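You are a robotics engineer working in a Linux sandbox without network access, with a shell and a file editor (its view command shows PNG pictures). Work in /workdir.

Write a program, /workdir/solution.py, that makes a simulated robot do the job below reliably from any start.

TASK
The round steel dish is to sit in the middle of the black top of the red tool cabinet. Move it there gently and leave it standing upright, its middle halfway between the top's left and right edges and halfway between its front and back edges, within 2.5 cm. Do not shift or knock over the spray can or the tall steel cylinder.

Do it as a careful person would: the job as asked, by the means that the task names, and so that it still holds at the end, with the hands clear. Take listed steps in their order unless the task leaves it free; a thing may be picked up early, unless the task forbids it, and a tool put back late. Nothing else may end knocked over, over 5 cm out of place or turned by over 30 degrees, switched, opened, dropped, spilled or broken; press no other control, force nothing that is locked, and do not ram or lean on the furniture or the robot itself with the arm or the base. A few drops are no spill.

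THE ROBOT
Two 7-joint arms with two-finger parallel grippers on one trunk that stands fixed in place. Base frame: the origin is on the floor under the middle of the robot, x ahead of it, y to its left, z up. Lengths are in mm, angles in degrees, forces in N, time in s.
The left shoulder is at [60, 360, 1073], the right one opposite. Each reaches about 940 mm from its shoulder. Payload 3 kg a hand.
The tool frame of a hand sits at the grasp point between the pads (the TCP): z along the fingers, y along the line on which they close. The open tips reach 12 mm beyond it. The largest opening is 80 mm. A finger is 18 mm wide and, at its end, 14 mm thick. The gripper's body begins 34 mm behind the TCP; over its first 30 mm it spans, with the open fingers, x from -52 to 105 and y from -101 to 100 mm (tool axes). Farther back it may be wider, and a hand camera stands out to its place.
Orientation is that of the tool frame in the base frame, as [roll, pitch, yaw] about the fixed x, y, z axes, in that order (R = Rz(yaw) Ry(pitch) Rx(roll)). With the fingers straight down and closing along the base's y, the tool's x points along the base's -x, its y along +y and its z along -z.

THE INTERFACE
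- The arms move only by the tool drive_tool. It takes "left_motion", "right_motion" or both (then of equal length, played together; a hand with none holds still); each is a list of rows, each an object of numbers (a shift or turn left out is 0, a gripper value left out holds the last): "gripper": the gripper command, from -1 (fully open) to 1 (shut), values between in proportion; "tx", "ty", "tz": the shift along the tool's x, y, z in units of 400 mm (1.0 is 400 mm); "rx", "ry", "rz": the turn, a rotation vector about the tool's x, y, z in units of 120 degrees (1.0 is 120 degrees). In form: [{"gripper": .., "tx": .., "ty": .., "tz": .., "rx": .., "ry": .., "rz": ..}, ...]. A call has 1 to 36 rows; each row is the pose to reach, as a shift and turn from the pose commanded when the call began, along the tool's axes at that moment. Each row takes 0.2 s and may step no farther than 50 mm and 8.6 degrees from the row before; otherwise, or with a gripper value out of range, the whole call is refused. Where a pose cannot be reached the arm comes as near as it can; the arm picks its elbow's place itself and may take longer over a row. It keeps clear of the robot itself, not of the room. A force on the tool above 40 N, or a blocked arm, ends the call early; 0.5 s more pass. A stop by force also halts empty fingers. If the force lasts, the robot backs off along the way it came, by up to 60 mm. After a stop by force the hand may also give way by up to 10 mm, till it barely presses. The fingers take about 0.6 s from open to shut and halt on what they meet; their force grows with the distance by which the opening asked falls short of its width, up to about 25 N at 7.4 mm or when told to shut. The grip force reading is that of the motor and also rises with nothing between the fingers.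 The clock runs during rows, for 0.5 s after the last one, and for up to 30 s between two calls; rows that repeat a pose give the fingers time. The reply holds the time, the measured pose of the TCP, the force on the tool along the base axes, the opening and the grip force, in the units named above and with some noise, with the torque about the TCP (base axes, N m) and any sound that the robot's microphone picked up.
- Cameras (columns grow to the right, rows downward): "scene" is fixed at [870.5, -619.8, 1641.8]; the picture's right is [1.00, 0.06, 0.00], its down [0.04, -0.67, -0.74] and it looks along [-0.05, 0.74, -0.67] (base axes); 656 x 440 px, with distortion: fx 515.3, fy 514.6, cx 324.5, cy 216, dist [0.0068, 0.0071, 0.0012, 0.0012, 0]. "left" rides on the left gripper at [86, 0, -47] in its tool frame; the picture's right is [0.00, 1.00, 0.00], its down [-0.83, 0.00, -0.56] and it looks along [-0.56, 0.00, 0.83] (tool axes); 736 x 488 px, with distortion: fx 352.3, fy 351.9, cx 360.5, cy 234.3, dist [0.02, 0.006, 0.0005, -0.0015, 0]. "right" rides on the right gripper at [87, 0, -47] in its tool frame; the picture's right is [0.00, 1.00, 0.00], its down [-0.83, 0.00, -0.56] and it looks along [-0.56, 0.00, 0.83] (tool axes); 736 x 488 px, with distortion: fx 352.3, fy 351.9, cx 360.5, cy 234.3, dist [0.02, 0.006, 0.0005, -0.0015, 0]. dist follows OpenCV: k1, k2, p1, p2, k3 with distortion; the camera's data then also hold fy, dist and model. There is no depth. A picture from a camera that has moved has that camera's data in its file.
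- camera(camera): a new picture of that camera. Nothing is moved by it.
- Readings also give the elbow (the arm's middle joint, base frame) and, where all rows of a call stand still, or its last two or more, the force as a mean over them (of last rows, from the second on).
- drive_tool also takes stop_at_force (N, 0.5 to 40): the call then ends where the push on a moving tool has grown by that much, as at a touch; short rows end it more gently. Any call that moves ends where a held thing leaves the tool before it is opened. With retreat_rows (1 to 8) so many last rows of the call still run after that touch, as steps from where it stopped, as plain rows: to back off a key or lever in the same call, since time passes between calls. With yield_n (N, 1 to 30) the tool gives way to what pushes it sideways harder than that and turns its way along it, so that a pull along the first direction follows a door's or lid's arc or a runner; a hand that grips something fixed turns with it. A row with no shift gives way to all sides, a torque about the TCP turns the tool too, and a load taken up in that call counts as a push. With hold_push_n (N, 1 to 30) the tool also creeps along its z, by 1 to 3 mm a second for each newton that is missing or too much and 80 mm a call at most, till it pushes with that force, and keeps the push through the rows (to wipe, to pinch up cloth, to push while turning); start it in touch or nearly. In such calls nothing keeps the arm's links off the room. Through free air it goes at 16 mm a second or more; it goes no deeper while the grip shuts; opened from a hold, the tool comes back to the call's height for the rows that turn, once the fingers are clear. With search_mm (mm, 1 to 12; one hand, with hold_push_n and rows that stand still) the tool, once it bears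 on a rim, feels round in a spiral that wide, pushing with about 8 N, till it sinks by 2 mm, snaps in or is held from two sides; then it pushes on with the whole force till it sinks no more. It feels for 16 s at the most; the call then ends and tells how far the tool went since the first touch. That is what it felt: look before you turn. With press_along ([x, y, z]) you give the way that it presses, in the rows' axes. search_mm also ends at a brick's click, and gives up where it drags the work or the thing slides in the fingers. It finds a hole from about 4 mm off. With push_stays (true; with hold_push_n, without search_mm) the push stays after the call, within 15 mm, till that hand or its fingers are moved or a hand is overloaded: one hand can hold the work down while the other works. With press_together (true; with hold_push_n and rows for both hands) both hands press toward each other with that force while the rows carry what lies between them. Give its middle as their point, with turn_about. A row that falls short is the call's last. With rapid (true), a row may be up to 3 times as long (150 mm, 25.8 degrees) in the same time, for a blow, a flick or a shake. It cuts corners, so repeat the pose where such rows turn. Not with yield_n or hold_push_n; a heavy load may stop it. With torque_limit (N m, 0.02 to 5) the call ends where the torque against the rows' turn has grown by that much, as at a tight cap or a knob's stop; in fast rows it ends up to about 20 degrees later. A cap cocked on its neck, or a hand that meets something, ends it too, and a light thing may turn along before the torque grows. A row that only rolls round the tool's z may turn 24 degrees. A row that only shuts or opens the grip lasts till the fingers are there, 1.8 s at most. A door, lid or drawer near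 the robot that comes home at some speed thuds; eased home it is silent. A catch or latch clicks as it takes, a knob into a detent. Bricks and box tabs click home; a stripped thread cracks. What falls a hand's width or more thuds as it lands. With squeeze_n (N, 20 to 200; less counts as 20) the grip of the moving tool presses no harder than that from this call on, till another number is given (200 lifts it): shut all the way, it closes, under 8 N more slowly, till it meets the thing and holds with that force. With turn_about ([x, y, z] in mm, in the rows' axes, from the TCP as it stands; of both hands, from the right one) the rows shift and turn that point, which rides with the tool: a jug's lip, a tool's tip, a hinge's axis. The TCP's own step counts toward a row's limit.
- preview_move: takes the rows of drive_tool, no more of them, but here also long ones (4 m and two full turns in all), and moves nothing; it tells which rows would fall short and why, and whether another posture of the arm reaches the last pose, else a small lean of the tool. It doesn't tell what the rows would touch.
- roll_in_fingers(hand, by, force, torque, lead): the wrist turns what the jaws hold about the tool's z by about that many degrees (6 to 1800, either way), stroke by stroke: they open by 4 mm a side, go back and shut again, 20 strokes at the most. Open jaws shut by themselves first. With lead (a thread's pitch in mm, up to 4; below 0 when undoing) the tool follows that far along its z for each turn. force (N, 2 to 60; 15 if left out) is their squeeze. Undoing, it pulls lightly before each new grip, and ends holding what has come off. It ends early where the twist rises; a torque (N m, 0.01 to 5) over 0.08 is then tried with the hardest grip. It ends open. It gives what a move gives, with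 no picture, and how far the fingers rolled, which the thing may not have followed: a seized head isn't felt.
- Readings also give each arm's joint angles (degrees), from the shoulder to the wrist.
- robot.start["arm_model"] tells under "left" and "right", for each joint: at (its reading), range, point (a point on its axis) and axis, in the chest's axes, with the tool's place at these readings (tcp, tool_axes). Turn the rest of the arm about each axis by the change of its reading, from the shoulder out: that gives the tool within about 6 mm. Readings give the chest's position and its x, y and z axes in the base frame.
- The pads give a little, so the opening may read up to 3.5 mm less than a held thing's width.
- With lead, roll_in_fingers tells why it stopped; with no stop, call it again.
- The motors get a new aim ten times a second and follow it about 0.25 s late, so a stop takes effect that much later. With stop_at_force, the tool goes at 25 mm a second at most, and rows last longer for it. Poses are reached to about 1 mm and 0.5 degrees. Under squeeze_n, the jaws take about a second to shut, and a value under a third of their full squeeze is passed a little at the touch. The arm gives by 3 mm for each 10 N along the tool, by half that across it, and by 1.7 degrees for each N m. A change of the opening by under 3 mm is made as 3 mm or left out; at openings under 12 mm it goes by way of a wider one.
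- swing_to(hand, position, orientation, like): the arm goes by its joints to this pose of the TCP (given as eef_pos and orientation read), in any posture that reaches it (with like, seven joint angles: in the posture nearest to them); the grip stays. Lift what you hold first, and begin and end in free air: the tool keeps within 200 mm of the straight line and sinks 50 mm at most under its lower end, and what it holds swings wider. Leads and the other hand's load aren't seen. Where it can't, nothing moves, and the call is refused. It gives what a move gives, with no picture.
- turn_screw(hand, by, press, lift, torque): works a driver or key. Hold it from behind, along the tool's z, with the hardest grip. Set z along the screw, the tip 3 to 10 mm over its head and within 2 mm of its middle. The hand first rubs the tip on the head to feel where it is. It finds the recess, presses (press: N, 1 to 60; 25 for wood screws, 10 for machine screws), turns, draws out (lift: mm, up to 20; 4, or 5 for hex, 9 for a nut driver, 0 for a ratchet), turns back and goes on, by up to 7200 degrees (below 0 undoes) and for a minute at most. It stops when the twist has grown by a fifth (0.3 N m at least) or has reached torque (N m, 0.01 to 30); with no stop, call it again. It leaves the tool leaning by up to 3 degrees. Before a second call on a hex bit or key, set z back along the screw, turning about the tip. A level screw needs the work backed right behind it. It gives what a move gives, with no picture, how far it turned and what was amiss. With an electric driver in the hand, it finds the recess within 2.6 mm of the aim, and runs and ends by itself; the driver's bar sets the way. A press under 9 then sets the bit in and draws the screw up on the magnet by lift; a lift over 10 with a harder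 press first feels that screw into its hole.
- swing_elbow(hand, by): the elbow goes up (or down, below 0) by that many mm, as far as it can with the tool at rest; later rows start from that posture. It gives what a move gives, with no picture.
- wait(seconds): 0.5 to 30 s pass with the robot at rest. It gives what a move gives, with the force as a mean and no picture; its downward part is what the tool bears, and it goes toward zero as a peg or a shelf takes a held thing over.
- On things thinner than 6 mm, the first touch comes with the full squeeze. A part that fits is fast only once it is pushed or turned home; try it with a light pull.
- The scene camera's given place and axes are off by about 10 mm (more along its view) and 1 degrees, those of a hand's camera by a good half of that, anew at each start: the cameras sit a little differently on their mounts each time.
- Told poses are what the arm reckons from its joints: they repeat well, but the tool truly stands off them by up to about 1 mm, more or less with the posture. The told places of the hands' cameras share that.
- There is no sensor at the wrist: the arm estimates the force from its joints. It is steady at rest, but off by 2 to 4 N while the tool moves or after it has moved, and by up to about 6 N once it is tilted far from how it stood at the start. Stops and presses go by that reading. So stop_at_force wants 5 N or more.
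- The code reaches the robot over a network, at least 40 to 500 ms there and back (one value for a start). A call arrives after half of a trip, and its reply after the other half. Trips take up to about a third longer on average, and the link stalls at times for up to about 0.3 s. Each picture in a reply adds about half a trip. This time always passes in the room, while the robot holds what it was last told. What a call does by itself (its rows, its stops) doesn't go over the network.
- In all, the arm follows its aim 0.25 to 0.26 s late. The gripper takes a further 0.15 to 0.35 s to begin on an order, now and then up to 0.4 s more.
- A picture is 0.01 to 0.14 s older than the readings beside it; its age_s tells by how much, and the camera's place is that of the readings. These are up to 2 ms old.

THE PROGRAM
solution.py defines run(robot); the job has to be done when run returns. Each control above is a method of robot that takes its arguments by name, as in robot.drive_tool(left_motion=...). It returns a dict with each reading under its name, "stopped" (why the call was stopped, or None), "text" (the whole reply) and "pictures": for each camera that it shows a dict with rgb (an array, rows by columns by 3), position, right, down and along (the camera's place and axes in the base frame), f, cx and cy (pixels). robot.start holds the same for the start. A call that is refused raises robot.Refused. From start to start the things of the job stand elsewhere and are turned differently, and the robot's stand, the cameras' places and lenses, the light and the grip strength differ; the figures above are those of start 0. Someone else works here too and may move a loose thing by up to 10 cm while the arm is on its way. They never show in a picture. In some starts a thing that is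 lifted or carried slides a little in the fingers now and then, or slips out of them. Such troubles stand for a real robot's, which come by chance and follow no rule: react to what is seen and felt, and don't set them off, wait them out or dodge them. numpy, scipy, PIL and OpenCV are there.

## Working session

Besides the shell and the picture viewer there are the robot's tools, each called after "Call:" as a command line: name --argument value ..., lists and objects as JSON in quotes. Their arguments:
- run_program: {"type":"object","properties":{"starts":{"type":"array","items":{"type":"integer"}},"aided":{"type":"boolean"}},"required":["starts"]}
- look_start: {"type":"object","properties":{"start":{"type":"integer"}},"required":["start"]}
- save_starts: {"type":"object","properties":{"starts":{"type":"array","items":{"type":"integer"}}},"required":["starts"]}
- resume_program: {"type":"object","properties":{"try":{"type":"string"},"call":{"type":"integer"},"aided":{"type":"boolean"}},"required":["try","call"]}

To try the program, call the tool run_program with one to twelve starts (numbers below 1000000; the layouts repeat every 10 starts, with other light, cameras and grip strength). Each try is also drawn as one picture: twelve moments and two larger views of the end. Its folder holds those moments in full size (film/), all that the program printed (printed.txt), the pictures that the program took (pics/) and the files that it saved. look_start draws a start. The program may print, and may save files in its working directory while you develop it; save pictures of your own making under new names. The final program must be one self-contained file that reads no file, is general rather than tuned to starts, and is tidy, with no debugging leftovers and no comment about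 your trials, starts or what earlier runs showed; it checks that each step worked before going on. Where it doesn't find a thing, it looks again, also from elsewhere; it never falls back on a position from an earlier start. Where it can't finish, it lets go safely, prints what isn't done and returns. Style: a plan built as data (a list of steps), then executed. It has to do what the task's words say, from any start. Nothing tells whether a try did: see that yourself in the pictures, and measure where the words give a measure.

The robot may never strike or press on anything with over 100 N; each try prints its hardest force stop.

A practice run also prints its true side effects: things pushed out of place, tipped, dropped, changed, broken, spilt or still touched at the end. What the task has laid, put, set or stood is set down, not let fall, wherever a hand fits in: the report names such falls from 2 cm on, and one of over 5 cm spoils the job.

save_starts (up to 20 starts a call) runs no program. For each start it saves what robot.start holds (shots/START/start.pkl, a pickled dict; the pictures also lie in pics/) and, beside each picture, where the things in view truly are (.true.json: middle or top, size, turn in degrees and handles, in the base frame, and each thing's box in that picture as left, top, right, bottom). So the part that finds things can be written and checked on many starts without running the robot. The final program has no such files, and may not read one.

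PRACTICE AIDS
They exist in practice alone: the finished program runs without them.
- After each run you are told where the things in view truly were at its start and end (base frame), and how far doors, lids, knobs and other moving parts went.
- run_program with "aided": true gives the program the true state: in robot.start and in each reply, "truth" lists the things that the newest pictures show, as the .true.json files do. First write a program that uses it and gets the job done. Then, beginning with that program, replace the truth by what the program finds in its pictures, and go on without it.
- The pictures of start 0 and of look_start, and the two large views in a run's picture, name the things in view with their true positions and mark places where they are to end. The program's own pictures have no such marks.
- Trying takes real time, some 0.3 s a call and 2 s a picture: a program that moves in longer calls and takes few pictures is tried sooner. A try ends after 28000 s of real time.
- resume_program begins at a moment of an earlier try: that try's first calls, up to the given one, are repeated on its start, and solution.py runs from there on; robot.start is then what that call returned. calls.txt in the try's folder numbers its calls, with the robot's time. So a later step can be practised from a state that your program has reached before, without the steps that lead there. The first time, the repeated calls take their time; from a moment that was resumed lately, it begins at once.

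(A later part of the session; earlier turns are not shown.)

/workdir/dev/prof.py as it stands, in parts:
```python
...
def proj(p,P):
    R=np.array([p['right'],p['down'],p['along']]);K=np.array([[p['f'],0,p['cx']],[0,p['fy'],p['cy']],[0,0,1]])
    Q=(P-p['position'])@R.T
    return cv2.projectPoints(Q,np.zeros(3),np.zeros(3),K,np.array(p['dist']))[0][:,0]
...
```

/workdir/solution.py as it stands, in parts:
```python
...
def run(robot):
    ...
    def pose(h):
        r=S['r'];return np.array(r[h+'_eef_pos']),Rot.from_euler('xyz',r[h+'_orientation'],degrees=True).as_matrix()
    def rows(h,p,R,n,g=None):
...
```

View /workdir/dev/z.png

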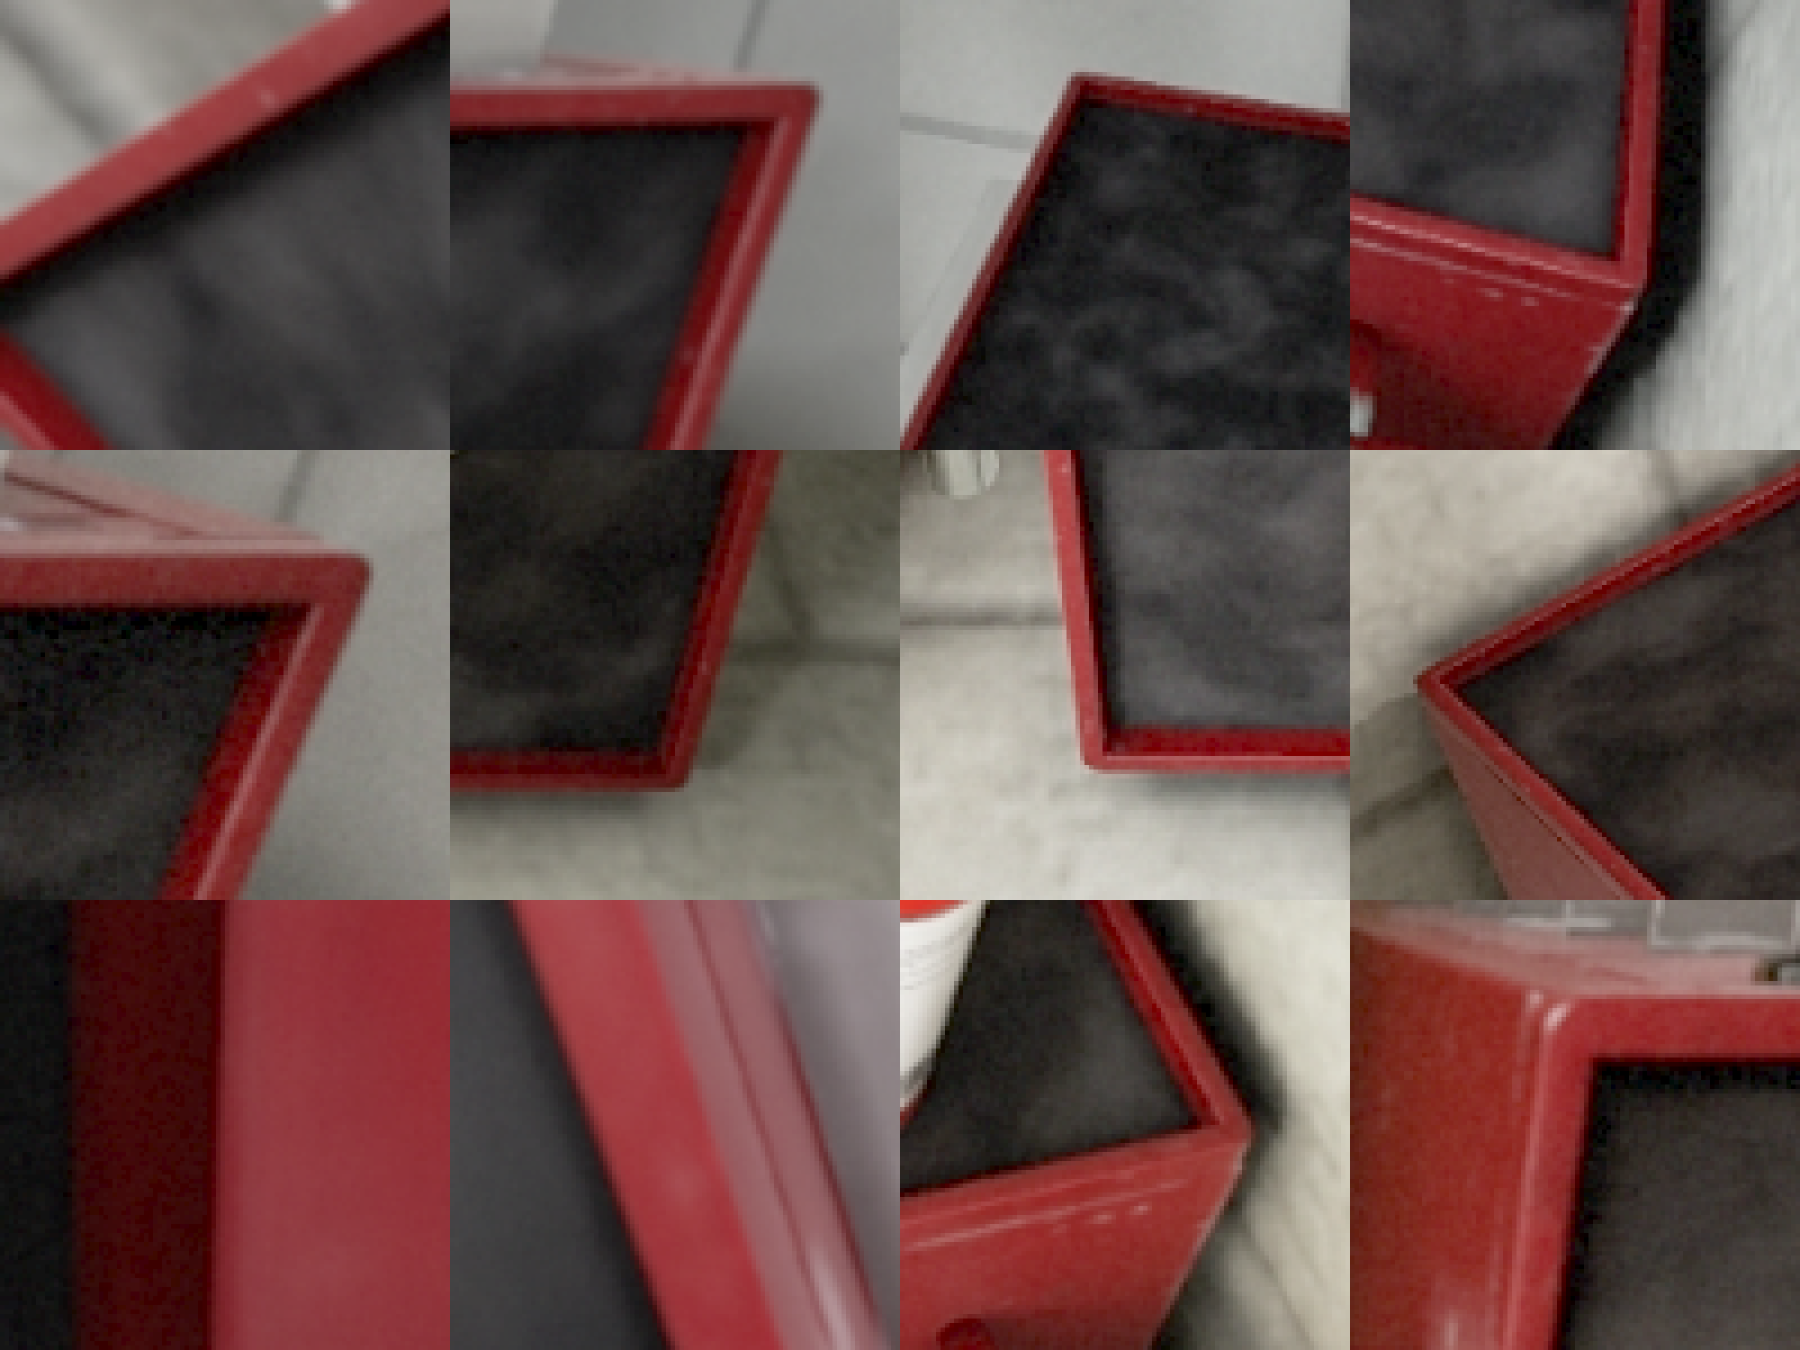

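Call:
save_starts --starts '[20,21,22,23,24,25,26,27,28,29,30,31,32,33,34,35,36,37,38,39]'

```text
shots/20: start.pkl, pics/000_scene.true.json, pics/000_right.true.json, pics/000_left.true.json
shots/21: start.pkl, pics/000_scene.true.json, pics/000_right.true.json, pics/000_left.true.json
shots/22: start.pkl, pics/000_scene.true.json, pics/000_right.true.json, pics/000_left.true.json
shots/23: start.pkl, pics/000_scene.true.json, pics/000_right.true.json, pics/000_left.true.json
shots/24: start.pkl, pics/000_scene.true.json, pics/000_right.true.json, pics/000_left.true.json
shots/25: start.pkl, pics/000_scene.true.json, pics/000_right.true.json, pics/000_left.true.json
shots/26: start.pkl, pics/000_scene.true.json, pics/000_right.true.json, pics/000_left.true.json
shots/27: start.pkl, pics/000_scene.true.json, pics/000_right.true.json, pics/000_left.true.json
shots/28: start.pkl, pics/000_scene.true.json, pics/000_right.true.json, pics/000_left.true.json
shots/29: start.pkl, pics/000_scene.true.json, pics/000_right.true.json, pics/000_left.true.json
shots/30: start.pkl, pics/000_scene.true.json, pics/000_right.true.json, pics/000_left.true.json
shots/31: start.pkl, pics/000_scene.true.json, pics/000_right.true.json, pics/000_left.true.json
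shots/32: start.pkl, pics/000_scene.true.json, pics/000_right.true.json, pics/000_left.true.json
shots/33: start.pkl, pics/000_scene.true.json, pics/000_right.true.json, pics/000_left.true.json
shots/34: start.pkl, pics/000_scene.true.json, pics/000_right.true.json, pics/000_left.true.json
shots/35: start.pkl, pics/000_scene.true.json, pics/000_right.true.json, pics/000_left.true.json
shots/36: start.pkl, pics/000_scene.true.json, pics/000_right.true.json, pics/000_left.true.json
shots/37: start.pkl, pics/000_scene.true.json, pics/000_right.true.json, pics/000_left.true.json
shots/38: start.pkl, pics/000_scene.true.json, pics/000_right.true.json, pics/000_left.true.json
shots/39: start.pkl, pics/000_scene.true.json, pics/000_right.true.json, pics/000_left.true.json
```

Call:
save_starts --starts '[40,41,42,43,44,45,46,47,48,49,50,51,52,53,54,55,56,57,58,59]'

```text
shots/40: start.pkl, pics/000_scene.true.json, pics/000_right.true.json, pics/000_left.true.json
shots/41: start.pkl, pics/000_scene.true.json, pics/000_right.true.json, pics/000_left.true.json
shots/42: start.pkl, pics/000_scene.true.json, pics/000_right.true.json, pics/000_left.true.json
shots/43: start.pkl, pics/000_scene.true.json, pics/000_right.true.json, pics/000_left.true.json
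shots/44: start.pkl, pics/000_scene.true.json, pics/000_right.true.json, pics/000_left.true.json
shots/45: start.pkl, pics/000_scene.true.json, pics/000_right.true.json, pics/000_left.true.json
shots/46: start.pkl, pics/000_scene.true.json, pics/000_right.true.json, pics/000_left.true.json
shots/47: start.pkl, pics/000_scene.true.json, pics/000_right.true.json, pics/000_left.true.json
shots/48: start.pkl, pics/000_scene.true.json, pics/000_right.true.json, pics/000_left.true.json
shots/49: start.pkl, pics/000_scene.true.json, pics/000_right.true.json, pics/000_left.true.json
shots/50: start.pkl, pics/000_scene.true.json, pics/000_right.true.json, pics/000_left.true.json
shots/51: start.pkl, pics/000_scene.true.json, pics/000_right.true.json, pics/000_left.true.json
shots/52: start.pkl, pics/000_scene.true.json, pics/000_right.true.json, pics/000_left.true.json
shots/53: start.pkl, pics/000_scene.true.json, pics/000_right.true.json, pics/000_left.true.json
shots/54: start.pkl, pics/000_scene.true.json, pics/000_right.true.json, pics/000_left.true.json
shots/55: start.pkl, pics/000_scene.true.json, pics/000_right.true.json, pics/000_left.true.json
shots/56: start.pkl, pics/000_scene.true.json, pics/000_right.true.json, pics/000_left.true.json
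shots/57: start.pkl, pics/000_scene.true.json, pics/000_right.true.json, pics/000_left.true.json
shots/58: start.pkl, pics/000_scene.true.json, pics/000_right.true.json, pics/000_left.true.json
shots/59: start.pkl, pics/000_scene.true.json, pics/000_right.true.json, pics/000_left.true.json
```

```bash
cd /workdir; cp solution.py dev/exp1.py; mkdir -p src; cat > src/a_head.py <<'E'
"""Set the steel dish in the middle of the black top of the red tool cabinet.

The top is found by its red lip, and the same edges correct the cameras' mounts.
One hand pinches the dish's wall, carries it just above the top and sets it down.
Lengths are in mm, angles in degrees, forces in N, all in the base frame.
"""
import itertools
from collections import namedtuple

import cv2
import numpy as np
from scipy import fft
from scipy.optimize import least_squares
from scipy.spatial.transform import Rotation

UP = np.array([0.0, 0.0, 1.0])
HANDS = ("left", "right")
CAMERAS = ("scene",) + HANDS

# Sizes of the things.
Shape = namedtuple("Shape", "radius height")
SHAPES = {"dish": Shape(75, 41), "spray can": Shape(33, 176), "steel cylinder": Shape(23, 115)}
OBSTACLES = ("spray can", "steel cylinder")
TOP_HALF = np.array([218.0, 328.0])
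LIP_HEIGHT = 10.0


class Trouble(Exception):
    """A step did not have the effect that it should have."""


def unit(vectors):
    return vectors / np.linalg.norm(vectors, axis=-1, keepdims=True)


def heading(angle):
    """Level unit vector(s) at that angle from the x axis."""
    a = np.radians(angle)
    return np.stack([np.cos(a), np.sin(a), np.zeros_like(a)], axis=-1)


def level_distance(a, b):
    return np.linalg.norm((a - b)[..., :2], axis=-1)


# ---------------------------------------------------------------- the arms' shape

# Spheres (x, y, z, radius) in the tool frame round the gripper's body, camera and wrist.
HAND_SPHERES = np.array(
    [(-12, y, -62, 36) for y in range(-78, 79, 26)]
    + [(-5, y, -95, 42) for y in range(-64, 65, 32)]
    + [(88, 0, -58, 32), (60, 0, -95, 24), (0, 0, -135, 54), (0, 0, -185, 55), (0, 0, -240, 55)],
    dtype=float)
LINK_RADIUS = 65.0

Pose = namedtuple("Pose", "point axes")


def finger_spheres(opening):
    return np.array([(0, side * (opening / 2 + out), z, radius) for side in (-1, 1)
                     for out, z, radius in ((7, 3, 13), (12, -13, 14), (17, -29, 17))])


def placed(spheres, pose):
    return np.c_[pose.point + spheres[:, :3] @ pose.axes.T, spheres[:, 3]]


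class Arm:
    """Where an arm's wrist and elbow stand for a pose of its tool."""

    def __init__(self, start, hand):
        model = start["arm_model"][hand]
        joints, tool_z = np.array(model["point"]), np.array(model["tool_axes"])[2]
        self.shoulder = start["chest position"] + joints[0] @ np.array(start["chest axes"])
        self.upper = np.linalg.norm(joints[3] - joints[0])
        self.fore = np.linalg.norm(joints[4] - joints[3])
        to_wrist = joints[4] - model["tcp"]
        self.wrist_back = -to_wrist @ tool_z
        self.wrist_aside = np.linalg.norm(np.cross(to_wrist, tool_z))
        self.roll_sense = np.sign(tool_z @ model["axis"][6])
        self.roll_range = model["range"][6]

    def raised_elbow(self, wrist):
        span, along = np.linalg.norm(wrist - self.shoulder), unit(wrist - self.shoulder)
        ahead = (span ** 2 + self.upper ** 2 - self.fore ** 2) / (2 * span)
        rise = np.sqrt(max(self.upper ** 2 - ahead ** 2, 0))
        return self.shoulder + ahead * along + rise * unit(UP - along[2] * along)

    def posture(self, pose, known_elbow=None):
        """The wrist, the elbow and the angle of the last joint."""
        tool_x, _, tool_z = pose.axes.T
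        wrist = flange = pose.point - self.wrist_back * tool_z
        for _ in range(3):
            elbow = self.raised_elbow(wrist) if known_elbow is None else known_elbow
            aside = unit(elbow - flange - (elbow - flange) @ tool_z * tool_z)
            wrist = flange + self.wrist_aside * aside
        roll = np.degrees(np.arctan2(-aside @ pose.axes[:, 1], aside @ tool_x))
        return wrist, elbow, self.roll_sense * roll

    def spheres(self, pose, opening, wrist, elbow):
        links = np.r_[np.linspace(wrist, elbow, 9), np.linspace(elbow, self.shoulder, 6)]
        return np.r_[placed(np.r_[finger_spheres(opening), HAND_SPHERES], pose),
                     np.c_[links, np.full(len(links), LINK_RADIUS)]]


E
cat > src/b_see.py <<'E'
# ---------------------------------------------------------------- seeing

# How far a camera may sit off its told pose: shift (mm) and turn (degrees) in its own axes.
MOUNT_SPREAD = np.array([[10, 10, 20, 1.2, 1.2, 1.2]] + 2 * [[4, 4, 6, 0.6, 0.6, 0.6]])
RED_LEVEL = 0.2
DARK_LEVEL = 95


class View:
    """One picture, to be read at points of the base frame; what the robot hides reads NaN."""

    def __init__(self, camera, picture, mount, robot_spheres):
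        self.camera, self.mount = camera, mount
        self.told_place = np.array(picture["position"], float)
        self.told_axes = np.array([picture[key] for key in ("right", "down", "along")], float)
        self.focal = np.array([picture["f"], picture.get("fy", picture["f"])])
        self.centre = np.array([picture["cx"], picture["cy"]])
        self.lens = picture.get("dist", np.zeros(5))
        rgb = cv2.GaussianBlur(np.asarray(picture["rgb"], np.float32), (0, 0), 0.6)
        rgb[self.covered_by(robot_spheres, rgb.shape[:2])] = np.nan
        self.grey = rgb.mean(axis=2)
        self.red_excess = rgb[..., 0] - rgb[..., 1:].max(axis=2)
        self.redness = self.red_excess / (3 * self.grey + 25)

    def pose(self, mount=None):
        mount = self.mount if mount is None else mount
        turn = Rotation.from_rotvec(mount[3:], degrees=True).as_matrix()
        return self.told_place + mount[:3] @ self.told_axes, turn @ self.told_axes

    def local(self, points):
        place, axes = self.pose()
        return (points - place) @ axes.T

    def pixels(self, points):
        local = self.local(points)
        depth = np.maximum(local[..., 2], 1e-3)
        x, y = np.clip(local[..., 0] / depth, -3, 3), np.clip(local[..., 1] / depth, -3, 3)
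        k1, k2, p1, p2, k3 = self.lens
        r2 = np.minimum(x * x + y * y, 2)
        gain = 1 + r2 * (k1 + r2 * (k2 + r2 * k3))
        bent = (x * gain + 2 * p1 * x * y + p2 * (r2 + 2 * x * x),
                y * gain + 2 * p2 * x * y + p1 * (r2 + 2 * y * y))
        return np.stack(bent, axis=-1) * self.focal + self.centre

    def covered_by(self, spheres, shape):
        mask = np.zeros(shape, np.uint8)
        skin = unit(np.array([d for d in itertools.product((-1, 0, 1), repeat=3) if any(d)]))
        for sphere in spheres[self.local(spheres[:, :3])[:, 2] > spheres[:, 3]]:
            outline = self.pixels(sphere[:3] + 1.15 * sphere[3] * skin).astype(np.int32)
            cv2.fillConvexPoly(mask, cv2.convexHull(outline), 1)
        return mask > 0

    def read(self, layer, points):
        return read_pixels(layer, self.pixels(points))


def read_pixels(layer, pixels):
    return cv2.remap(layer, pixels.astype(np.float32), None, cv2.INTER_LINEAR,
                     borderMode=cv2.BORDER_CONSTANT, borderValue=np.nan)


class Top(namedtuple("Top", "middle yaw")):
    """The black top: its middle and the heading of its short axis."""

    def outward(self, sides):
        return heading(self.yaw + 90.0 * sides)

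    def boundary(self, sides, eye):
        """Middle of the line where black meets red on those sides, as seen from the eye."""
        out = self.outward(sides)
        foot = self.middle + out * TOP_HALF[sides % 2, None]
        behind_lip = np.sum((eye - foot) * out, axis=1) > 0
        return foot + np.outer(behind_lip, LIP_HEIGHT * UP)

    def room(self, point):
        """How far the point lies inside the nearest edge."""
        return np.min(TOP_HALF - np.abs(self.outward(np.arange(2)) @ (point - self.middle)))

    def grid(self, cell, border=0):
        u, v = (cell * np.arange(-n, n + 1) for n in (TOP_HALF // cell).astype(int) + border)
        return (self.middle + u[:, None, None] * self.outward(0)
                + v[None, :, None] * self.outward(1))


def guess_top(views, cell=10):
    """Search place, height and heading for a dark rectangle with a red border."""
    x, y = np.meshgrid(np.arange(100, 1700, cell), np.arange(-1000, 1000, cell), indexing="ij")
    du, dv = np.meshgrid(*(cell * n * fft.fftfreq(n) for n in x.shape), indexing="ij")
    yaws = np.arange(-90, 90, 3)
    c, s = (f(np.radians(yaws))[:, None, None] for f in (np.cos, np.sin))
    outside = np.maximum(np.abs(c * du + s * dv) - TOP_HALF[0],
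                         np.abs(c * dv - s * du) - TOP_HALF[1])
    patterns = np.array([np.exp(-(outside / 14) ** 2), outside < -20], np.float32)
    patterns = fft.rfft2(patterns / patterns.sum(axis=(2, 3), keepdims=True))

    layers, near = [], np.ones((7, 7), np.uint8)
    for view in views:
        dark = ((view.grey < DARK_LEVEL) & (view.redness < RED_LEVEL / 2)).astype(np.float32)
        mat = cv2.morphologyEx(dark, cv2.MORPH_OPEN, near)
        layers.append((cv2.dilate(cv2.dilate(mat, near) * (view.redness > RED_LEVEL), near), dark))

    guesses = []
    for z in range(700, 1160, 15):
        plane = np.stack([x, y, np.full_like(x, z)], axis=-1).astype(float)
        seen = np.array([view.read(np.dstack(pair), plane) for view, pair in zip(views, layers)])
        votes = np.moveaxis(np.nansum(seen, axis=0), -1, 0)
        lip, dark = fft.irfft2(fft.rfft2(votes)[:, None] * patterns, x.shape)
        score = lip * dark
        k, i, j = np.unravel_index(score.argmax(), score.shape)
        guesses.append((score.max(), Top(plane[i, j], float(yaws[k]))))
    return max(guesses, key=lambda guess: guess[0])[1]


def trace_lip(view, top, span):
    """Rays to where black turns red within span pixels of the expected edges, and their sides."""
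    count = 30
    sides = np.repeat(np.arange(4), count)
    along = top.outward(sides + 1)
    shares = np.tile(np.linspace(-0.93, 0.93, count), 4) * TOP_HALF[(sides + 1) % 2]
    points = top.boundary(sides, view.pose()[0]) + shares[:, None] * along
    pixels = view.pixels(points)
    tangent = unit(view.pixels(points + along) - pixels + 1e-9)
    normal = tangent[:, ::-1] * (-1, 1)
    steps = np.arange(-span - 4, span + 3, 0.5)
    scan = pixels[:, None] + steps[None, :, None] * normal[:, None]
    grey, redness, excess = (read_pixels(layer, scan)
                             for layer in (view.grey, view.redness, view.red_excess))
    hits, hit_sides = [], []
    for k, first in enumerate((redness > RED_LEVEL).argmax(axis=1)):
        if not 8 <= first < len(steps) - 4 or not np.all(grey[k, first - 8:first] < DARK_LEVEL):
            continue
        rise = np.maximum.accumulate(excess[k, first - 4:first + 5])
        if np.isfinite(rise[-1]):
            step = np.interp((rise[0] + rise[-1]) / 2, rise, steps[first - 4:first + 5])
            hits.append(pixels[k] + step * normal[k])
            hit_sides.append(sides[k])
    if not hits:
        return np.zeros((0, 3)), np.zeros(0, int)
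    flat = (np.array(hits)[:, None] - view.centre) / view.focal
    flat = cv2.undistortPoints(flat, np.eye(3), np.array(view.lens, float))[:, 0]
    return np.c_[flat, np.ones(len(flat))], np.array(hit_sides)


def lip_misses(view, trace, top, mount):
    """By how many pixels the traced rays miss the top's edges."""
    rays, sides = trace
    place, axes = view.pose(mount)
    lines = np.cross(top.outward(sides + 1), top.boundary(sides, place) - place) @ axes.T
    return view.focal[0] * np.sum(lines * rays, axis=1) / np.linalg.norm(lines[:, :2], axis=1)


def fit_top(views, top, mounts):
    """Fit the top and the cameras' mounts (in place) to the lip; None if a side is not seen."""
    def unpack(values):
        return Top(values[:3], values[3]), values[4:].reshape(mounts.shape)

    def misses(values):
        trial, trial_mounts = unpack(values)
        return np.concatenate([lip_misses(view, trace, trial, trial_mounts[CAMERAS.index(view.camera)])
                               for view, trace in zip(views, traces)])

    def cost(values, soft):
        miss = misses(values)
        robust = np.sign(miss) * soft * np.sqrt(np.log1p((miss / soft) ** 2))
        return np.r_[robust / EDGE_SPREAD, values[4:] / MOUNT_SPREAD.ravel()]

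    for span, soft in ((26, 4.0), (10, 1.5), (4, 0.7)):
        traces = [trace_lip(view, top, span) for view in views]
        values = least_squares(cost, np.r_[top.middle, top.yaw, mounts.ravel()],
                               args=(soft,), x_scale="jac", ftol=1e-5, max_nfev=25).x
        top, mounts[:] = unpack(values)
    sides = np.concatenate([sides for _, sides in traces])[np.abs(misses(values)) < 1.5]
    return top if np.bincount(sides, minlength=4).min() >= 15 else None

EDGE_SPREAD = 1.0

E
cat > dev/lib.py <<'E'
import pickle,json,glob,numpy as np,types,sys,os
def load(parts=None):
    m=types.ModuleType('sol')
    src=''.join(open(f).read() for f in sorted(glob.glob('/workdir/src/*.py')))
    exec(compile(src,'sol','exec'),m.__dict__);return m
S=load()
from scipy.spatial.transform import Rotation
def views_of(start,r,pics,mounts):
    arms={h:S.Arm(start,h) for h in S.HANDS}
    out=[]
    for c,p in pics.items():
        sp=[]
        for h in S.HANDS:
            pose=S.Pose(np.array(r[h+'_eef_pos']),Rotation.from_euler('xyz',r[h+'_orientation'],degrees=True).as_matrix())
            if h==c: sp.append(S.placed(S.finger_spheres(r[h+'_width']),pose))
            else:
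                w,e,roll=arms[h].posture(pose,np.array(r[h+'_elbow']))
                sp.append(arms[h].spheres(pose,r[h+'_width'],w,e))
        out.append(S.View(c,p,mounts[S.CAMERAS.index(c)],np.concatenate(sp)))
    return out
def shot(i):
    s=pickle.load(open(f'/workdir/shots/{i}/start.pkl','rb'))
    T={}
    for f in glob.glob(f'/workdir/shots/{i}/pics/*.true.json'):
        for t in json.load(open(f))['things']: T[t['name']]=np.array(t.get('centre',t.get('top')))
    return s,T
E
cat > dev/t_top.py <<'E'
from dev.lib import *
import time
E=[];M=[]
for i in range(60):
    s,T=shot(i);m=np.zeros((3,6));t0=time.time()
    V=views_of(s,s,s['pictures'],m)
    g=S.guess_top(V);t1=time.time()
    top=S.fit_top(V,g,m);t2=time.time()
    if top is None: print(i,'NONE',g);continue
    ms=[S.lip_misses(v,S.trace_lip(v,top,4),top,v.mount) for v in V]
    e=top.middle-T['tool cabinet top'];E.append(e);M.append(m)
    print(i,g.middle-T['tool cabinet top'],g.yaw,e.round(1),round(top.yaw,2),[(len(x),float(np.median(abs(x)).round(2))) for x in ms],'%.1f %.1f'%(t1-t0,t2-t1))
print(np.mean(E,0),np.std(E,0));print(np.mean(M,0).round(2));print(np.std(M,0).round(2))
E
python3 -m dev.t_top
```

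```text
0 [ 20. -10.  -5.] 0.0 [-10.2  -3.6   4.4] 0.63 [(108, 0.17), (64, 0.06), (87, 0.22)] 1.6 0.2
1 [10. 20. 10.] 0.0 [-5.9 -1.9 10.1] -0.05 [(111, 0.11), (67, 0.16), (79, 0.13)] 1.3 0.1
2 [ 0.  0. 10.] 0.0 [-5.3 -1.7  7.1] -0.19 [(107, 0.15), (54, 0.05), (60, 0.23)] 1.5 0.2
3 [-10.  10.  10.] 0.0 [-6.1  1.3  5.3] 0.49 [(102, 0.19), (58, 0.09), (60, 0.27)] 1.8 0.3
4 [  0. -10.  10.] 0.0 [-3.2 -6.2  4. ] 0.09 [(88, 0.18), (63, 0.1), (87, 0.17)] 1.9 0.3
5 [ 0.  0. 10.] 0.0 [-6.5 -1.2  9.4] 0.31 [(115, 0.17), (63, 0.07), (66, 0.2)] 1.9 0.4
6 [10.  0. -5.] 0.0 [-7.1 -1.8  5.6] 0.44 [(110, 0.2), (58, 0.05), (72, 0.25)] 2.1 0.4
7 [-10.   0.  10.] 0.0 [-7.  -1.   2.2] -0.45 [(91, 0.11), (51, 0.06), (73, 0.15)] 1.8 0.4
8 [-30. -10.  25.] 0.0 [-6.6 -1.6  7.8] 0.33 [(111, 0.14), (58, 0.12), (79, 0.12)] 1.4 0.2
9 [20.  0. -5.] 0.0 [ 1.2 -4.9  4.8] -0.36 [(110, 0.12), (58, 0.12), (67, 0.34)] 1.6 0.2
10 [10.  0. -5.] 0.0 [-8.4  9.   3.9] 0.29 [(101, 0.17), (61, 0.12), (87, 0.15)] 2.2 0.2
11 [  0. -10.  -5.] 0.0 [-2.7 -8.   3.7] 0.22 [(109, 0.14), (59, 0.09), (76, 0.13)] 1.9 0.3
12 [-10.  10.  10.] 0.0 [-1.3  2.6  5.3] 0.09 [(111, 0.18), (68, 0.16), (73, 0.18)] 1.9 0.2
13 [  0. -10.  10.] 0.0 [-6.4 -2.3  6.5] -0.43 [(108, 0.2), (60, 0.07), (80, 0.15)] 1.7 0.2
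14 [10.  0. 10.] 0.0 [-8.1 -2.5 10.1] -0.26 [(94, 0.16), (62, 0.19), (69, 0.11)] 2.0 0.4
15 [  0. -20.  10.] 0.0 [-6.2 -7.5  8.8] 0.17 [(116, 0.16), (63, 0.13), (82, 0.18)] 1.8 0.2
16 [ 0. 10. -5.] 0.0 [-6.4  0.   0.1] 0.27 [(108, 0.15), (73, 0.15), (80, 0.13)] 1.8 0.2
17 [  0. -10.  -5.] 0.0 [-6.9 -1.   3.5] 0.47 [(90, 0.14), (58, 0.08), (63, 0.23)] 1.9 0.2
18 [10.  0. 10.] 0.0 [-9.1 -2.3 13.8] -0.08 [(111, 0.14), (59, 0.1), (60, 0.22)] 1.9 0.2
19 [ 0.  0. 10.] 0.0 [-2.8 -3.9  6. ] -0.16 [(76, 0.11), (50, 0.05), (83, 0.22)] 1.8 0.3
20 [-10. -10.  10.] 0.0 [-1.5  1.3  2.8] 0.07 [(111, 0.14), (62, 0.09), (88, 0.26)] 1.8 0.3
21 [-10.  10.  10.] 0.0 [-1.8 -1.  -0.2] 0.04 [(117, 0.17), (68, 0.11), (84, 0.17)] 1.8 0.3
22 [  0. -20.  10.] 0.0 [-6.8 -6.4 12.6] 0.16 [(114, 0.17), (64, 0.08), (67, 0.16)] 1.8 0.2
23 [-10.   0.  10.] 0.0 [-3.  -2.1  3.4] 0.11 [(69, 0.09), (50, 0.12), (63, 0.21)] 1.8 0.2
24 [-10.   0.  10.] 0.0 [-9.3 -1.   9.8] -0.06 [(113, 0.15), (61, 0.07), (72, 0.14)] 1.8 0.2
25 [10.  0. 10.] 0.0 [-3.9 -0.4 11.2] -0.03 [(110, 0.12), (58, 0.12), (73, 0.19)] 1.8 0.2
26 [-10. -10.  10.] 0.0 [-6.5 -3.9  5.7] -0.38 [(106, 0.15), (71, 0.13), (68, 0.19)] 1.8 0.2
27 [ 0.  0. 10.] 0.0 [-9.7 -2.3  6.8] -0.34 [(83, 0.13), (53, 0.1), (67, 0.16)] 1.8 0.3
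28 [10. 10. -5.] 0.0 [-4.3  1.6  3.2] 0.15 [(107, 0.14), (59, 0.07), (76, 0.17)] 1.9 0.3
29 [ 0.  0. 10.] 0.0 [-6.4 -3.4  7.7] -0.12 [(107, 0.15), (62, 0.14), (67, 0.26)] 1.8 0.3
30 [-20.   0.  10.] 0.0 [-2.1  0.1  2.8] -0.17 [(97, 0.1), (61, 0.14), (72, 0.21)] 1.8 0.2
31 [20.  0. -5.] 0.0 [ 4.7  2.  -0.1] 0.18 [(120, 0.19), (35, 0.14), (57, 0.15)] 1.8 0.3
32 [  0. -10.  -5.] 0.0 [-2.3 -4.2  9.6] -0.18 [(113, 0.16), (67, 0.09), (64, 0.14)] 1.9 0.3
33 [-10.  10.  25.] 0.0 [-9.1 -0.1  8.8] 0.09 [(79, 0.16), (56, 0.1), (67, 0.18)] 1.8 0.3
34 [10.  0. -5.] 0.0 [-3.8  0.5  2.5] 0.45 [(113, 0.2), (64, 0.07), (80, 0.21)] 1.7 0.2
35 [ 0. 10. -5.] 0.0 [-3.3 -1.9 -3.4] -0.01 [(109, 0.1), (61, 0.13), (90, 0.19)] 1.3 0.2
36 [  0. -10.  -5.] 0.0 [-9.  -5.8  3.8] -0.36 [(91, 0.07), (67, 0.22), (63, 0.09)] 1.4 0.1
37 [  0. -10.  10.] 0.0 [-7.3 -4.2 17.6] 0.08 [(117, 0.16), (48, 0.05), (80, 0.16)] 1.7 0.2
38 [-10. -10.  10.] 0.0 [-5.1 -4.7  3.7] -0.07 [(106, 0.09), (68, 0.09), (84, 0.13)] 1.9 0.2
39 [ 0. 10. 10.] 0.0 [-4.9 -2.3  6.4] 0.19 [(109, 0.14), (76, 0.09), (81, 0.25)] 1.9 0.4
40 [ 0. 10. 10.] 0.0 [-6.8  1.4 17.6] 0.11 [(111, 0.15), (59, 0.06), (92, 0.23)] 1.9 0.2
41 [ 0.  0. 10.] 0.0 [-0.5 -2.8  8. ] -0.11 [(112, 0.17), (62, 0.08), (66, 0.14)] 1.8 0.2
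42 [-10.   0.  10.] 0.0 [-2.7 -0.2 -1.8] -0.05 [(110, 0.11), (72, 0.16), (57, 0.14)] 1.9 0.2
43 [ 0.  0. 10.] 0.0 [ 2.2 -6.7  8.2] -0.4 [(105, 0.2), (48, 0.14), (74, 0.21)] 1.9 0.4
44 [10.  0. -5.] 0.0 [-1.3  3.   2.9] -0.09 [(100, 0.14), (62, 0.19), (75, 0.24)] 1.7 0.1
45 [ 0.  0. 10.] 0.0 [-4.   2.2 10.8] 0.14 [(117, 0.15), (75, 0.16), (88, 0.21)] 1.7 0.2
46 [ 0.  0. -5.] 0.0 [-4.2 -1.1  3.4] -0.01 [(114, 0.16), (65, 0.08), (69, 0.12)] 1.7 0.2
47 [ 10. -10.  -5.] 0.0 [-3.5 -4.6  4.9] -0.14 [(116, 0.17), (59, 0.13), (81, 0.21)] 1.7 0.2
48 [ 10. -10.  -5.] -3.0 [-8.7 -3.6  4.3] -0.11 [(89, 0.1), (57, 0.13), (90, 0.21)] 1.7 0.2
49 [-10. -20.  10.] 0.0 [-6.1 -8.5 10.6] -0.17 [(105, 0.16), (53, 0.15), (68, 0.24)] 1.4 0.2
50 [  0. -10.  -5.] 0.0 [-3.3 -1.  -2. ] 0.21 [(109, 0.15), (63, 0.04), (67, 0.13)] 1.5 0.2
51 [10. 20. -5.] 0.0 [-7.2 -3.   0.4] 0.16 [(109, 0.13), (75, 0.16), (68, 0.09)] 1.5 0.2
52 [-10. -10.  10.] 0.0 [-2.2 -3.9  3.5] 0.01 [(71, 0.13), (55, 0.1), (82, 0.15)] 1.7 0.2
53 [-10. -10.  10.] 0.0 [-4.  -1.4  3.9] 0.21 [(105, 0.2), (58, 0.12), (73, 0.17)] 1.7 0.2
54 [20.  0. 25.] 0.0 [-3.5 -7.   3.1] -0.13 [(108, 0.24), (44, 0.12), (69, 0.16)] 1.5 0.3
55 [ 0.  0. 10.] 0.0 [-6.4 -3.7  8. ] -0.15 [(116, 0.13), (54, 0.05), (91, 0.24)] 1.8 0.2
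56 [-10.   0.  10.] 0.0 [-4.6 -2.1  3.9] 0.34 [(83, 0.1), (65, 0.07), (96, 0.18)] 1.8 0.2
57 [ 0.  0. -5.] 0.0 [-6.5 -1.2  3. ] 0.51 [(117, 0.16), (50, 0.08), (76, 0.19)] 1.7 0.2
58 [ 0.  0. 10.] 0.0 [0.  0.7 1.5] -0.24 [(111, 0.13), (56, 0.07), (66, 0.2)] 1.8 0.3
59 [10. 10. -5.] 0.0 [-6.1 -9.   2.9] -0.24 [(107, 0.15), (60, 0.09), (76, 0.12)] 1.6 0.3
[-4.82805615 -2.14934234  5.56975437] [3.01234761 3.15286707 4.23706959]
[[-1.45  3.91  9.46 -0.26 -0.17 -0.07]
 [-1.18 -0.06  0.45  0.22 -0.14  0.04]
 [ 1.65  0.86 -1.09  0.21  0.02 -0.  ]]
[[ 6.27  6.53 11.04  0.57  0.64  0.51]
 [ 1.85  1.74  4.23  0.29  0.39  0.29]
 [ 1.62  1.81  3.84  0.32  0.31  0.33]]
```

```bash
cd /workdir; cat > dev/t_lip.py <<'E'
from dev.lib import *
from scipy.optimize import least_squares
D=[]
for i in range(60):
    s,T=shot(i);m=np.zeros((3,6))
    V=views_of(s,s,s['pictures'],m)
    tt=S.Top(T['tool cabinet top'],0.)
    top=S.fit_top(V,tt,m)
    D+=[(v,S.trace_lip(v,top,4),tt) for v in V]
H0=S.TOP_HALF.copy()
for lip,grow,bias in [(10,0,0),(12,0,0),(13,0,0),(14,0,0),(15,0,0),(16,0,0),(14,0,.3),(14,0,-.3),(14,1,0),(14,-1,0),(12,1,0),(12,2,0),(12,0,.3),(12,0,-.3)]:
    S.LIP_HEIGHT=lip;S.TOP_HALF=H0+grow;C=[];M=[]
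    for v,tr,tt in D:
        sp=S.MOUNT_SPREAD[S.CAMERAS.index(v.camera)]
        r=least_squares(lambda m:np.r_[S.lip_misses(v,tr,tt,m)+bias,.3*m/sp],v.mount.copy(),loss='cauchy',f_scale=.7)
        C.append(r.cost);M.append(r.x)
    M=np.array(M).reshape(-1,3,6)
    print(lip,grow,bias,np.array(C).reshape(-1,3).mean(0).round(3),M[:,0].mean(0).round(1),M[:,1:].mean((0,1)).round(2),M[:,1:].std((0,1)).round(2),M[:,0].std(0).round(1))
E
python3 -m dev.t_lip
```

```text
10 0 0 [3.077 1.197 4.276] [ 0.7  6.8 14.9 -0.3 -0.2 -0.1] [ 2.4   1.82  6.32  0.15 -0.05  0.  ] [4.29 3.78 6.87 0.35 0.4  0.38] [ 5.9  6.2 11.1  0.6  0.7  0.6]
12 0 0 [2.852 1.253 4.005] [ 0.6  5.  15.7 -0.2 -0.2 -0.1] [ 2.47  2.81  6.89  0.1  -0.05  0.  ] [4.31 3.95 6.89 0.37 0.41 0.38] [ 5.7  6.1 11.1  0.6  0.6  0.6]
13 0 0 [2.756 1.285 3.903] [ 0.6  4.2 16.1 -0.2 -0.2 -0.1] [ 2.55  3.28  7.21  0.08 -0.05  0.01] [4.27 4.12 6.88 0.38 0.41 0.38] [ 5.6  6.1 11.1  0.6  0.6  0.6]
14 0 0 [2.672 1.32  3.809] [ 0.6  3.3 16.4 -0.1 -0.2 -0.1] [ 2.64  3.72  7.55  0.06 -0.04  0.01] [4.25 4.32 6.91 0.39 0.4  0.38] [ 5.6  6.1 11.1  0.6  0.6  0.6]
15 0 0 [2.6   1.356 3.74 ] [ 0.5  2.4 16.8 -0.1 -0.2 -0.1] [ 2.69  4.2   7.86  0.04 -0.04  0.01] [4.24 4.52 6.92 0.41 0.4  0.38] [ 5.6  6.1 11.1  0.6  0.6  0.6]
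16 0 0 [2.54  1.394 3.694] [ 0.5  1.5 17.2 -0.1 -0.2 -0.1] [ 2.75  4.67  8.17  0.02 -0.04  0.01] [4.24 4.74 6.96 0.43 0.4  0.38] [ 5.6  6.1 11.1  0.6  0.6  0.6]
14 0 0.3 [2.552 1.318 3.864] [ 0.5  3.  13.8 -0.1 -0.2 -0.1] [ 2.53  3.28  6.9   0.11 -0.04  0.  ] [4.18 4.27 6.94 0.4  0.41 0.38] [ 5.7  6.  11.   0.6  0.6  0.6]
14 0 -0.3 [2.835 1.329 3.772] [ 0.7  3.5 19.  -0.1 -0.2 -0.1] [ 2.73  4.19  8.17  0.01 -0.05  0.01] [4.32 4.39 6.88 0.39 0.4  0.38] [ 5.6  6.1 11.2  0.6  0.6  0.6]
14 1 0 [2.528 1.248 3.96 ] [ 0.4  1.9 11.9 -0.1 -0.2 -0.1] [ 2.27  2.95  5.82  0.1  -0.05  0.  ] [4.05 4.08 6.86 0.38 0.41 0.38] [ 5.7  6.1 11.   0.6  0.6  0.6]
14 -1 0 [2.865 1.401 3.7  ] [ 0.7  4.7 21.  -0.2 -0.2 -0.1] [ 2.97  4.51  9.27  0.03 -0.04  0.01] [4.53 4.57 6.96 0.41 0.4  0.38] [ 5.5  6.1 11.2  0.6  0.6  0.6]
12 1 0 [2.666 1.19  4.198] [ 0.5  3.6 11.2 -0.1 -0.2 -0.1] [ 2.1   2.05  5.15  0.13 -0.06  0.  ] [4.13 3.76 6.87 0.35 0.42 0.38] [ 5.8  6.1 11.   0.6  0.6  0.6]
12 2 0 [2.53  1.142 4.4  ] [ 0.3  2.2  6.6 -0.1 -0.2 -0.1] [ 1.73  1.25  3.46  0.17 -0.06 -0.  ] [4.06 3.63 6.91 0.35 0.43 0.38] [ 6.   6.1 11.   0.6  0.6  0.6]
12 0 0.3 [2.694 1.255 4.068] [ 0.5  4.8 13.  -0.2 -0.2 -0.1] [ 2.37  2.33  6.26  0.15 -0.05  0.  ] [4.26 3.94 6.93 0.38 0.42 0.38] [ 5.8  6.  11.   0.6  0.6  0.6]
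12 0 -0.3 [3.05  1.26  3.947] [ 0.7  5.3 18.3 -0.2 -0.2 -0.1] [ 2.57  3.27  7.53  0.05 -0.05  0.01] [4.36 3.99 6.85 0.36 0.41 0.38] [ 5.6  6.2 11.2  0.6  0.6  0.6]
```

```bash
cd /workdir; sed -i 's/^for lip,grow,bias in .*/for lip,grow,bias in [(12,3,0),(12,4,0),(10,3,0),(10,4,0),(8,4,0),(14,4,0),(12,4,-.3),(12,5,-.6),(12,(2,4),0),(12,(4,2),0),(12,(2,3),0),(12,(3,4),0),(12,(4,3),0),(12,(5,4),0)]:/' dev/t_lip.py; cat >> dev/t_lip.py <<'E'
S.LIP_HEIGHT=12;S.TOP_HALF=H0+3.5
np.set_printoptions(linewidth=250,suppress=True)
for v,tr,tt in D[27:33]:
    sp=S.MOUNT_SPREAD[S.CAMERAS.index(v.camera)]
    r=least_squares(lambda m:np.r_[S.lip_misses(v,tr,tt,m),.3*m/sp],v.mount.copy(),loss='cauchy',f_scale=.7)
    print(v.camera,r.x.round(1))
    for k in range(4): print('  ',k,r.fun[:-6][tr[1]==k].round(1))
E
python3 -m dev.t_lip
```

```text
12 3 0 [2.446 1.111 4.64 ] [ 0.2  0.8  2.1 -0.  -0.2 -0.1] [ 1.33  0.47  1.75  0.2  -0.07 -0.  ] [4.09 3.47 7.   0.34 0.44 0.38] [ 6.2  6.3 11.1  0.6  0.6  0.6]
12 4 0 [2.415 1.097 4.912] [ 0.1 -0.6 -2.4  0.1 -0.2 -0.1] [ 1.1  -0.43  0.14  0.25 -0.07 -0.  ] [4.09 3.65 6.97 0.35 0.42 0.38] [ 6.5  6.6 11.2  0.6  0.7  0.6]
10 3 0 [2.546 1.096 4.999] [ 0.3  2.6  1.4 -0.1 -0.2 -0.1] [ 1.31 -0.58  1.24  0.26 -0.07 -0.  ] [4.08 3.66 7.   0.34 0.42 0.38] [ 6.4  6.3 11.1  0.6  0.7  0.6]
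10 4 0 [2.47  1.097 5.356] [ 0.1  1.2 -3.1 -0.  -0.2 -0.1] [ 0.97 -1.39 -0.47  0.29 -0.07 -0.01] [4.32 3.75 7.03 0.35 0.43 0.38] [ 6.6  6.6 11.3  0.6  0.7  0.6]
8 4 0 [2.576 1.118 5.731] [ 0.2  2.9 -3.9 -0.1 -0.2 -0.1] [ 0.74 -2.33 -1.12  0.34 -0.09 -0.01] [4.65 3.86 7.33 0.37 0.47 0.38] [ 6.8  6.7 11.3  0.6  0.7  0.6]
14 4 0 [2.41  1.116 4.6  ] [ 0.  -2.3 -1.6  0.1 -0.2 -0.1] [ 1.24  0.52  0.78  0.21 -0.06 -0.  ] [4.03 3.72 6.86 0.35 0.42 0.38] [ 6.5  6.6 11.2  0.6  0.6  0.6]
12 4 -0.3 [2.438 1.083 4.81 ] [ 0.2 -0.4  0.3  0.1 -0.2 -0.1] [ 1.2   0.05  0.79  0.2  -0.07 -0.  ] [4.04 3.6  6.89 0.34 0.41 0.38] [ 6.3  6.5 11.1  0.6  0.6  0.6]
12 5 -0.6 [2.436 1.071 5.018] [ 0.1 -1.5 -1.6  0.1 -0.2 -0.1] [ 0.84 -0.26 -0.28  0.18 -0.1  -0.  ] [4.27 3.57 6.94 0.34 0.42 0.39] [ 6.5  6.7 11.2  0.6  0.7  0.6]
12 (2, 4) 0 [3.325 1.232 3.65 ] [ 0.1  8.   5.  -0.3 -0.2 -0.1] [ 1.6   1.94  2.2   0.08 -0.04  0.01] [3.91 3.9  6.79 0.39 0.4  0.38] [ 5.9  6.7 11.3  0.6  0.6  0.6]
12 (4, 2) 0 [2.801 1.125 6.181] [ 0.5 -6.4 -0.7  0.3 -0.2 -0.1] [ 1.08 -1.11  1.35  0.34 -0.1  -0.02] [4.94 3.91 7.43 0.4  0.49 0.38] [ 8.1  7.6 11.3  0.7  0.7  0.6]
12 (2, 3) 0 [2.841 1.178 3.981] [ 0.2  5.1  5.8 -0.2 -0.2 -0.1] [ 1.68  1.58  2.82  0.12 -0.05  0.  ] [3.87 3.74 6.79 0.37 0.41 0.38] [ 5.8  6.3 11.1  0.6  0.6  0.6]
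12 (3, 4) 0 [2.663 1.141 4.204] [ 0.   3.7  1.3 -0.1 -0.2 -0.1] [ 1.4   0.73  1.18  0.17 -0.05  0.  ] [3.96 3.7  6.76 0.36 0.4  0.38] [ 6.   6.3 11.2  0.6  0.6  0.6]
12 (4, 3) 0 [2.503 1.099 5.566] [ 0.3 -3.5 -1.5  0.2 -0.2 -0.1] [ 1.09 -0.72  0.69  0.29 -0.08 -0.01] [4.22 3.59 7.03 0.34 0.43 0.38] [ 7.2  7.  11.2  0.6  0.7  0.6]
12 (5, 4) 0 [2.625 1.109 5.85 ] [ 0.1 -4.9 -6.1  0.3 -0.2 -0.1] [ 0.69 -1.58 -0.92  0.33 -0.1  -0.01] [4.67 3.8  7.38 0.39 0.48 0.38] [ 7.6  7.4 11.4  0.7  0.7  0.6]
scene [-5.1  1.  -3.   0.5  0.6 -0.4]
   0 [-0.1 -0.  -0.1 -0.  -0.   0.3 -0.1  1.3 -0.  -0.  -0.   0.   0.   0.1 -0.   0.1  0.   0.1  0.1  0.   0.  -0.2 -0.2 -0.2 -0.2]
   1 [ 0.1  0.1  0.1  0.1 -0.1 -0.2  0.2  0.2 -0.2 -0.1 -0.2 -0.1 -0.1 -0.1  0.2 -0.  -0.   0.3  0.2 -0.  -0.1 -0.1 -0.  -0.1  0.   0. ]
   2 [-1.4 -1.  -0.5  4.7  0.   0.   0.   0.   0.   0.   0.3 -0.  -0.1 -0.1 -0.1  0.2  0.2  0.2  0.1  0.1  0.1  0.  -0.1  0.1  0.  -0.  -0.1 -0.1 -0.1]
   3 [ 0.2  0.1  0.1 -0.2 -0.1  0.1  0.1 -0.2 -0.2  0.1  0.1 -0.2  0.1  0.1 -0.2 -0.2 -0.2  0.1 -0.2  0.1  0.1  0.1  0.1  0.1  0.1  0.1 -0.  -0.2  0.1  0.1]
right [ 1.4 -2.5  1.7  0.1  0.6  0.8]
   0 [ 0.2  0.  -0.1  0.2 -0.3  0.1 -0.2 -0.1  0.1 -0.   0.2]
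   1 []
   2 [-0.1 -0.4  0.2  0.3  0.3  0.6 -0.1 -0.1 -0.1 -0.1  0.2 -0.2  0.1 -0.1 -0.2 -0.1 -0.1]
   3 [-0.3  0.   0.1  0.  -0.3  0.1  0.  -0.   0.  -0.1  0.   0.  -0.   0.1 -0.3  0.1 -0.1  0.1  0.   0.1  0.1  0.   0.  -0.   0.1  0.4  0.1 -0.3 -0.2  0.1]
left [  6.2 -10.8  -3.4   1.2   0.    0.3]
   0 [ 0.4  0.4  0.4  0.3  0.3  0.7  0.4  0.1  0.5  0.3  0.4  0.3  0.3  0.2  0.1  0.2  0.1 -0.4 -0.6 -0.4  0. ]
   1 [-1.4 -1.3 -1.3 -1.3 -1.2 -1.2 -1.  -0.6 -0.5 -0.4 -0.4 -0.3  0.3 -0.   0.   0.1 -0.1  0.4  0.6  1.   1.   1.6  1.8]
   2 [-0.2 -0.3 -0.2  0.3  0.2  0.3  0.2  0.1  0.1  0.3  0.2  0.2  0.2 -0.2 -0.3  0. ]
   3 [ 0.7 -0.3 -0.4 -0.5 -1.  -0.8 -1.4]
scene [-14.1  -6.6  -6.2  -0.1  -0.   -0.8]
   0 [-0.1  0.2  0.4 -0.2 -0.1  0.2  0.2  0.2  0.  -0.1  0.3  0.3 -0.1 -0.4 -0.7 -0.9 -0.7 -0.4  0.   0.   0.2]
   1 [-0.3 -0.1  0.1  0.2 -0.1  0.   0.1  0.2 -0.3 -0.3  0.1 -0.7 -0.3 -0.1 -0.5  0.2  0.3  0.5  0.2  0.3  0.2  0.5  0.1  0. ]
   2 [-0.1 -0.1 -0.1 -0.1  0.1  0.  -0.3 -0.3 -0.4 -0.  -0.1 -0.2  0.1 -0.1  0.3 -0.   0.1 -0.  -0.1  0.3  0.1  0.1  0.   0.1  0.1  0.  -0.  -0.1  0.4 -0.1]
   3 [ 0.1  0.2  0.1 -0.2  0.1  0.2  0.2 -0.1  0.2 -0.1 -0.1  0.1 -0.1  0.2  0.2 -0.1 -0.1  0.1 -2.  -0.1 -0.1  0.  -0.  -0.1 -0.  -0.3]
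right [-8.5  3.2  6.4  0.5 -0.4  0.3]
   0 [-0.4  0.1  0.1 -0.3 -0.1  0.4  0.4 -0.  -0.1 -0.2  0.   0.4 -0.2 -0.1  0.1]
   1 []
   2 [-0.3  0.1  0.1  0.1 -0.   0.1  0.1  0.1  0.1  0.1  0.1  0.2 -0.2 -0.2 -0.2 -0.2]
   3 [-0.  -0.1  0.  -0.4 -0.  -0.1  0.  -0.   0.   0.   0.1  0.1  0.1  0.   0.   0.1  0.1  0.1  0.1  0.1 -0.3 -0.3  0.1  0.   0.1  0.1  0.1  0.1 -0.3 -0.2]
left [-11.4   3.9   2.7   0.6   0.2  -0.3]
   0 [ 3.2  3.   3.   2.9 -2.6 -0.  -2.3  0.5  1.1  1.1  1.2  0.9  0.9  0.2  0.2  0.2  0.1 -0.2 -0.2 -0.1 -0.2]
   1 [-0.4 -0.3 -0.2 -0.3 -0.2 -0.2 -0.2 -0.1 -0.2 -0.2 -0.1 -0.1 -0.2 -0.4 -0.3 -0.1 -0.1 -0.1 -0.   0.  -0.1  0.3 -0.   0.3  0.4  0.1  0.4  0.1  0.5  0.5]
   2 [ 0.   0.1  0.   0.1  0.1  0.2  0.2  0.2  0.1  0.2  0.1  0.2  0.2  0.2 -0.1 -0.  -0.3 -0.1 -0.1 -0.3 -0.1 -0.  -0.3]
   3 [-0.  -0.1 -0.4 -0.1 -0.  -0.1 -0.1 -0.2 -0.  -0.1  0.3 -0.1 -0.1]
```

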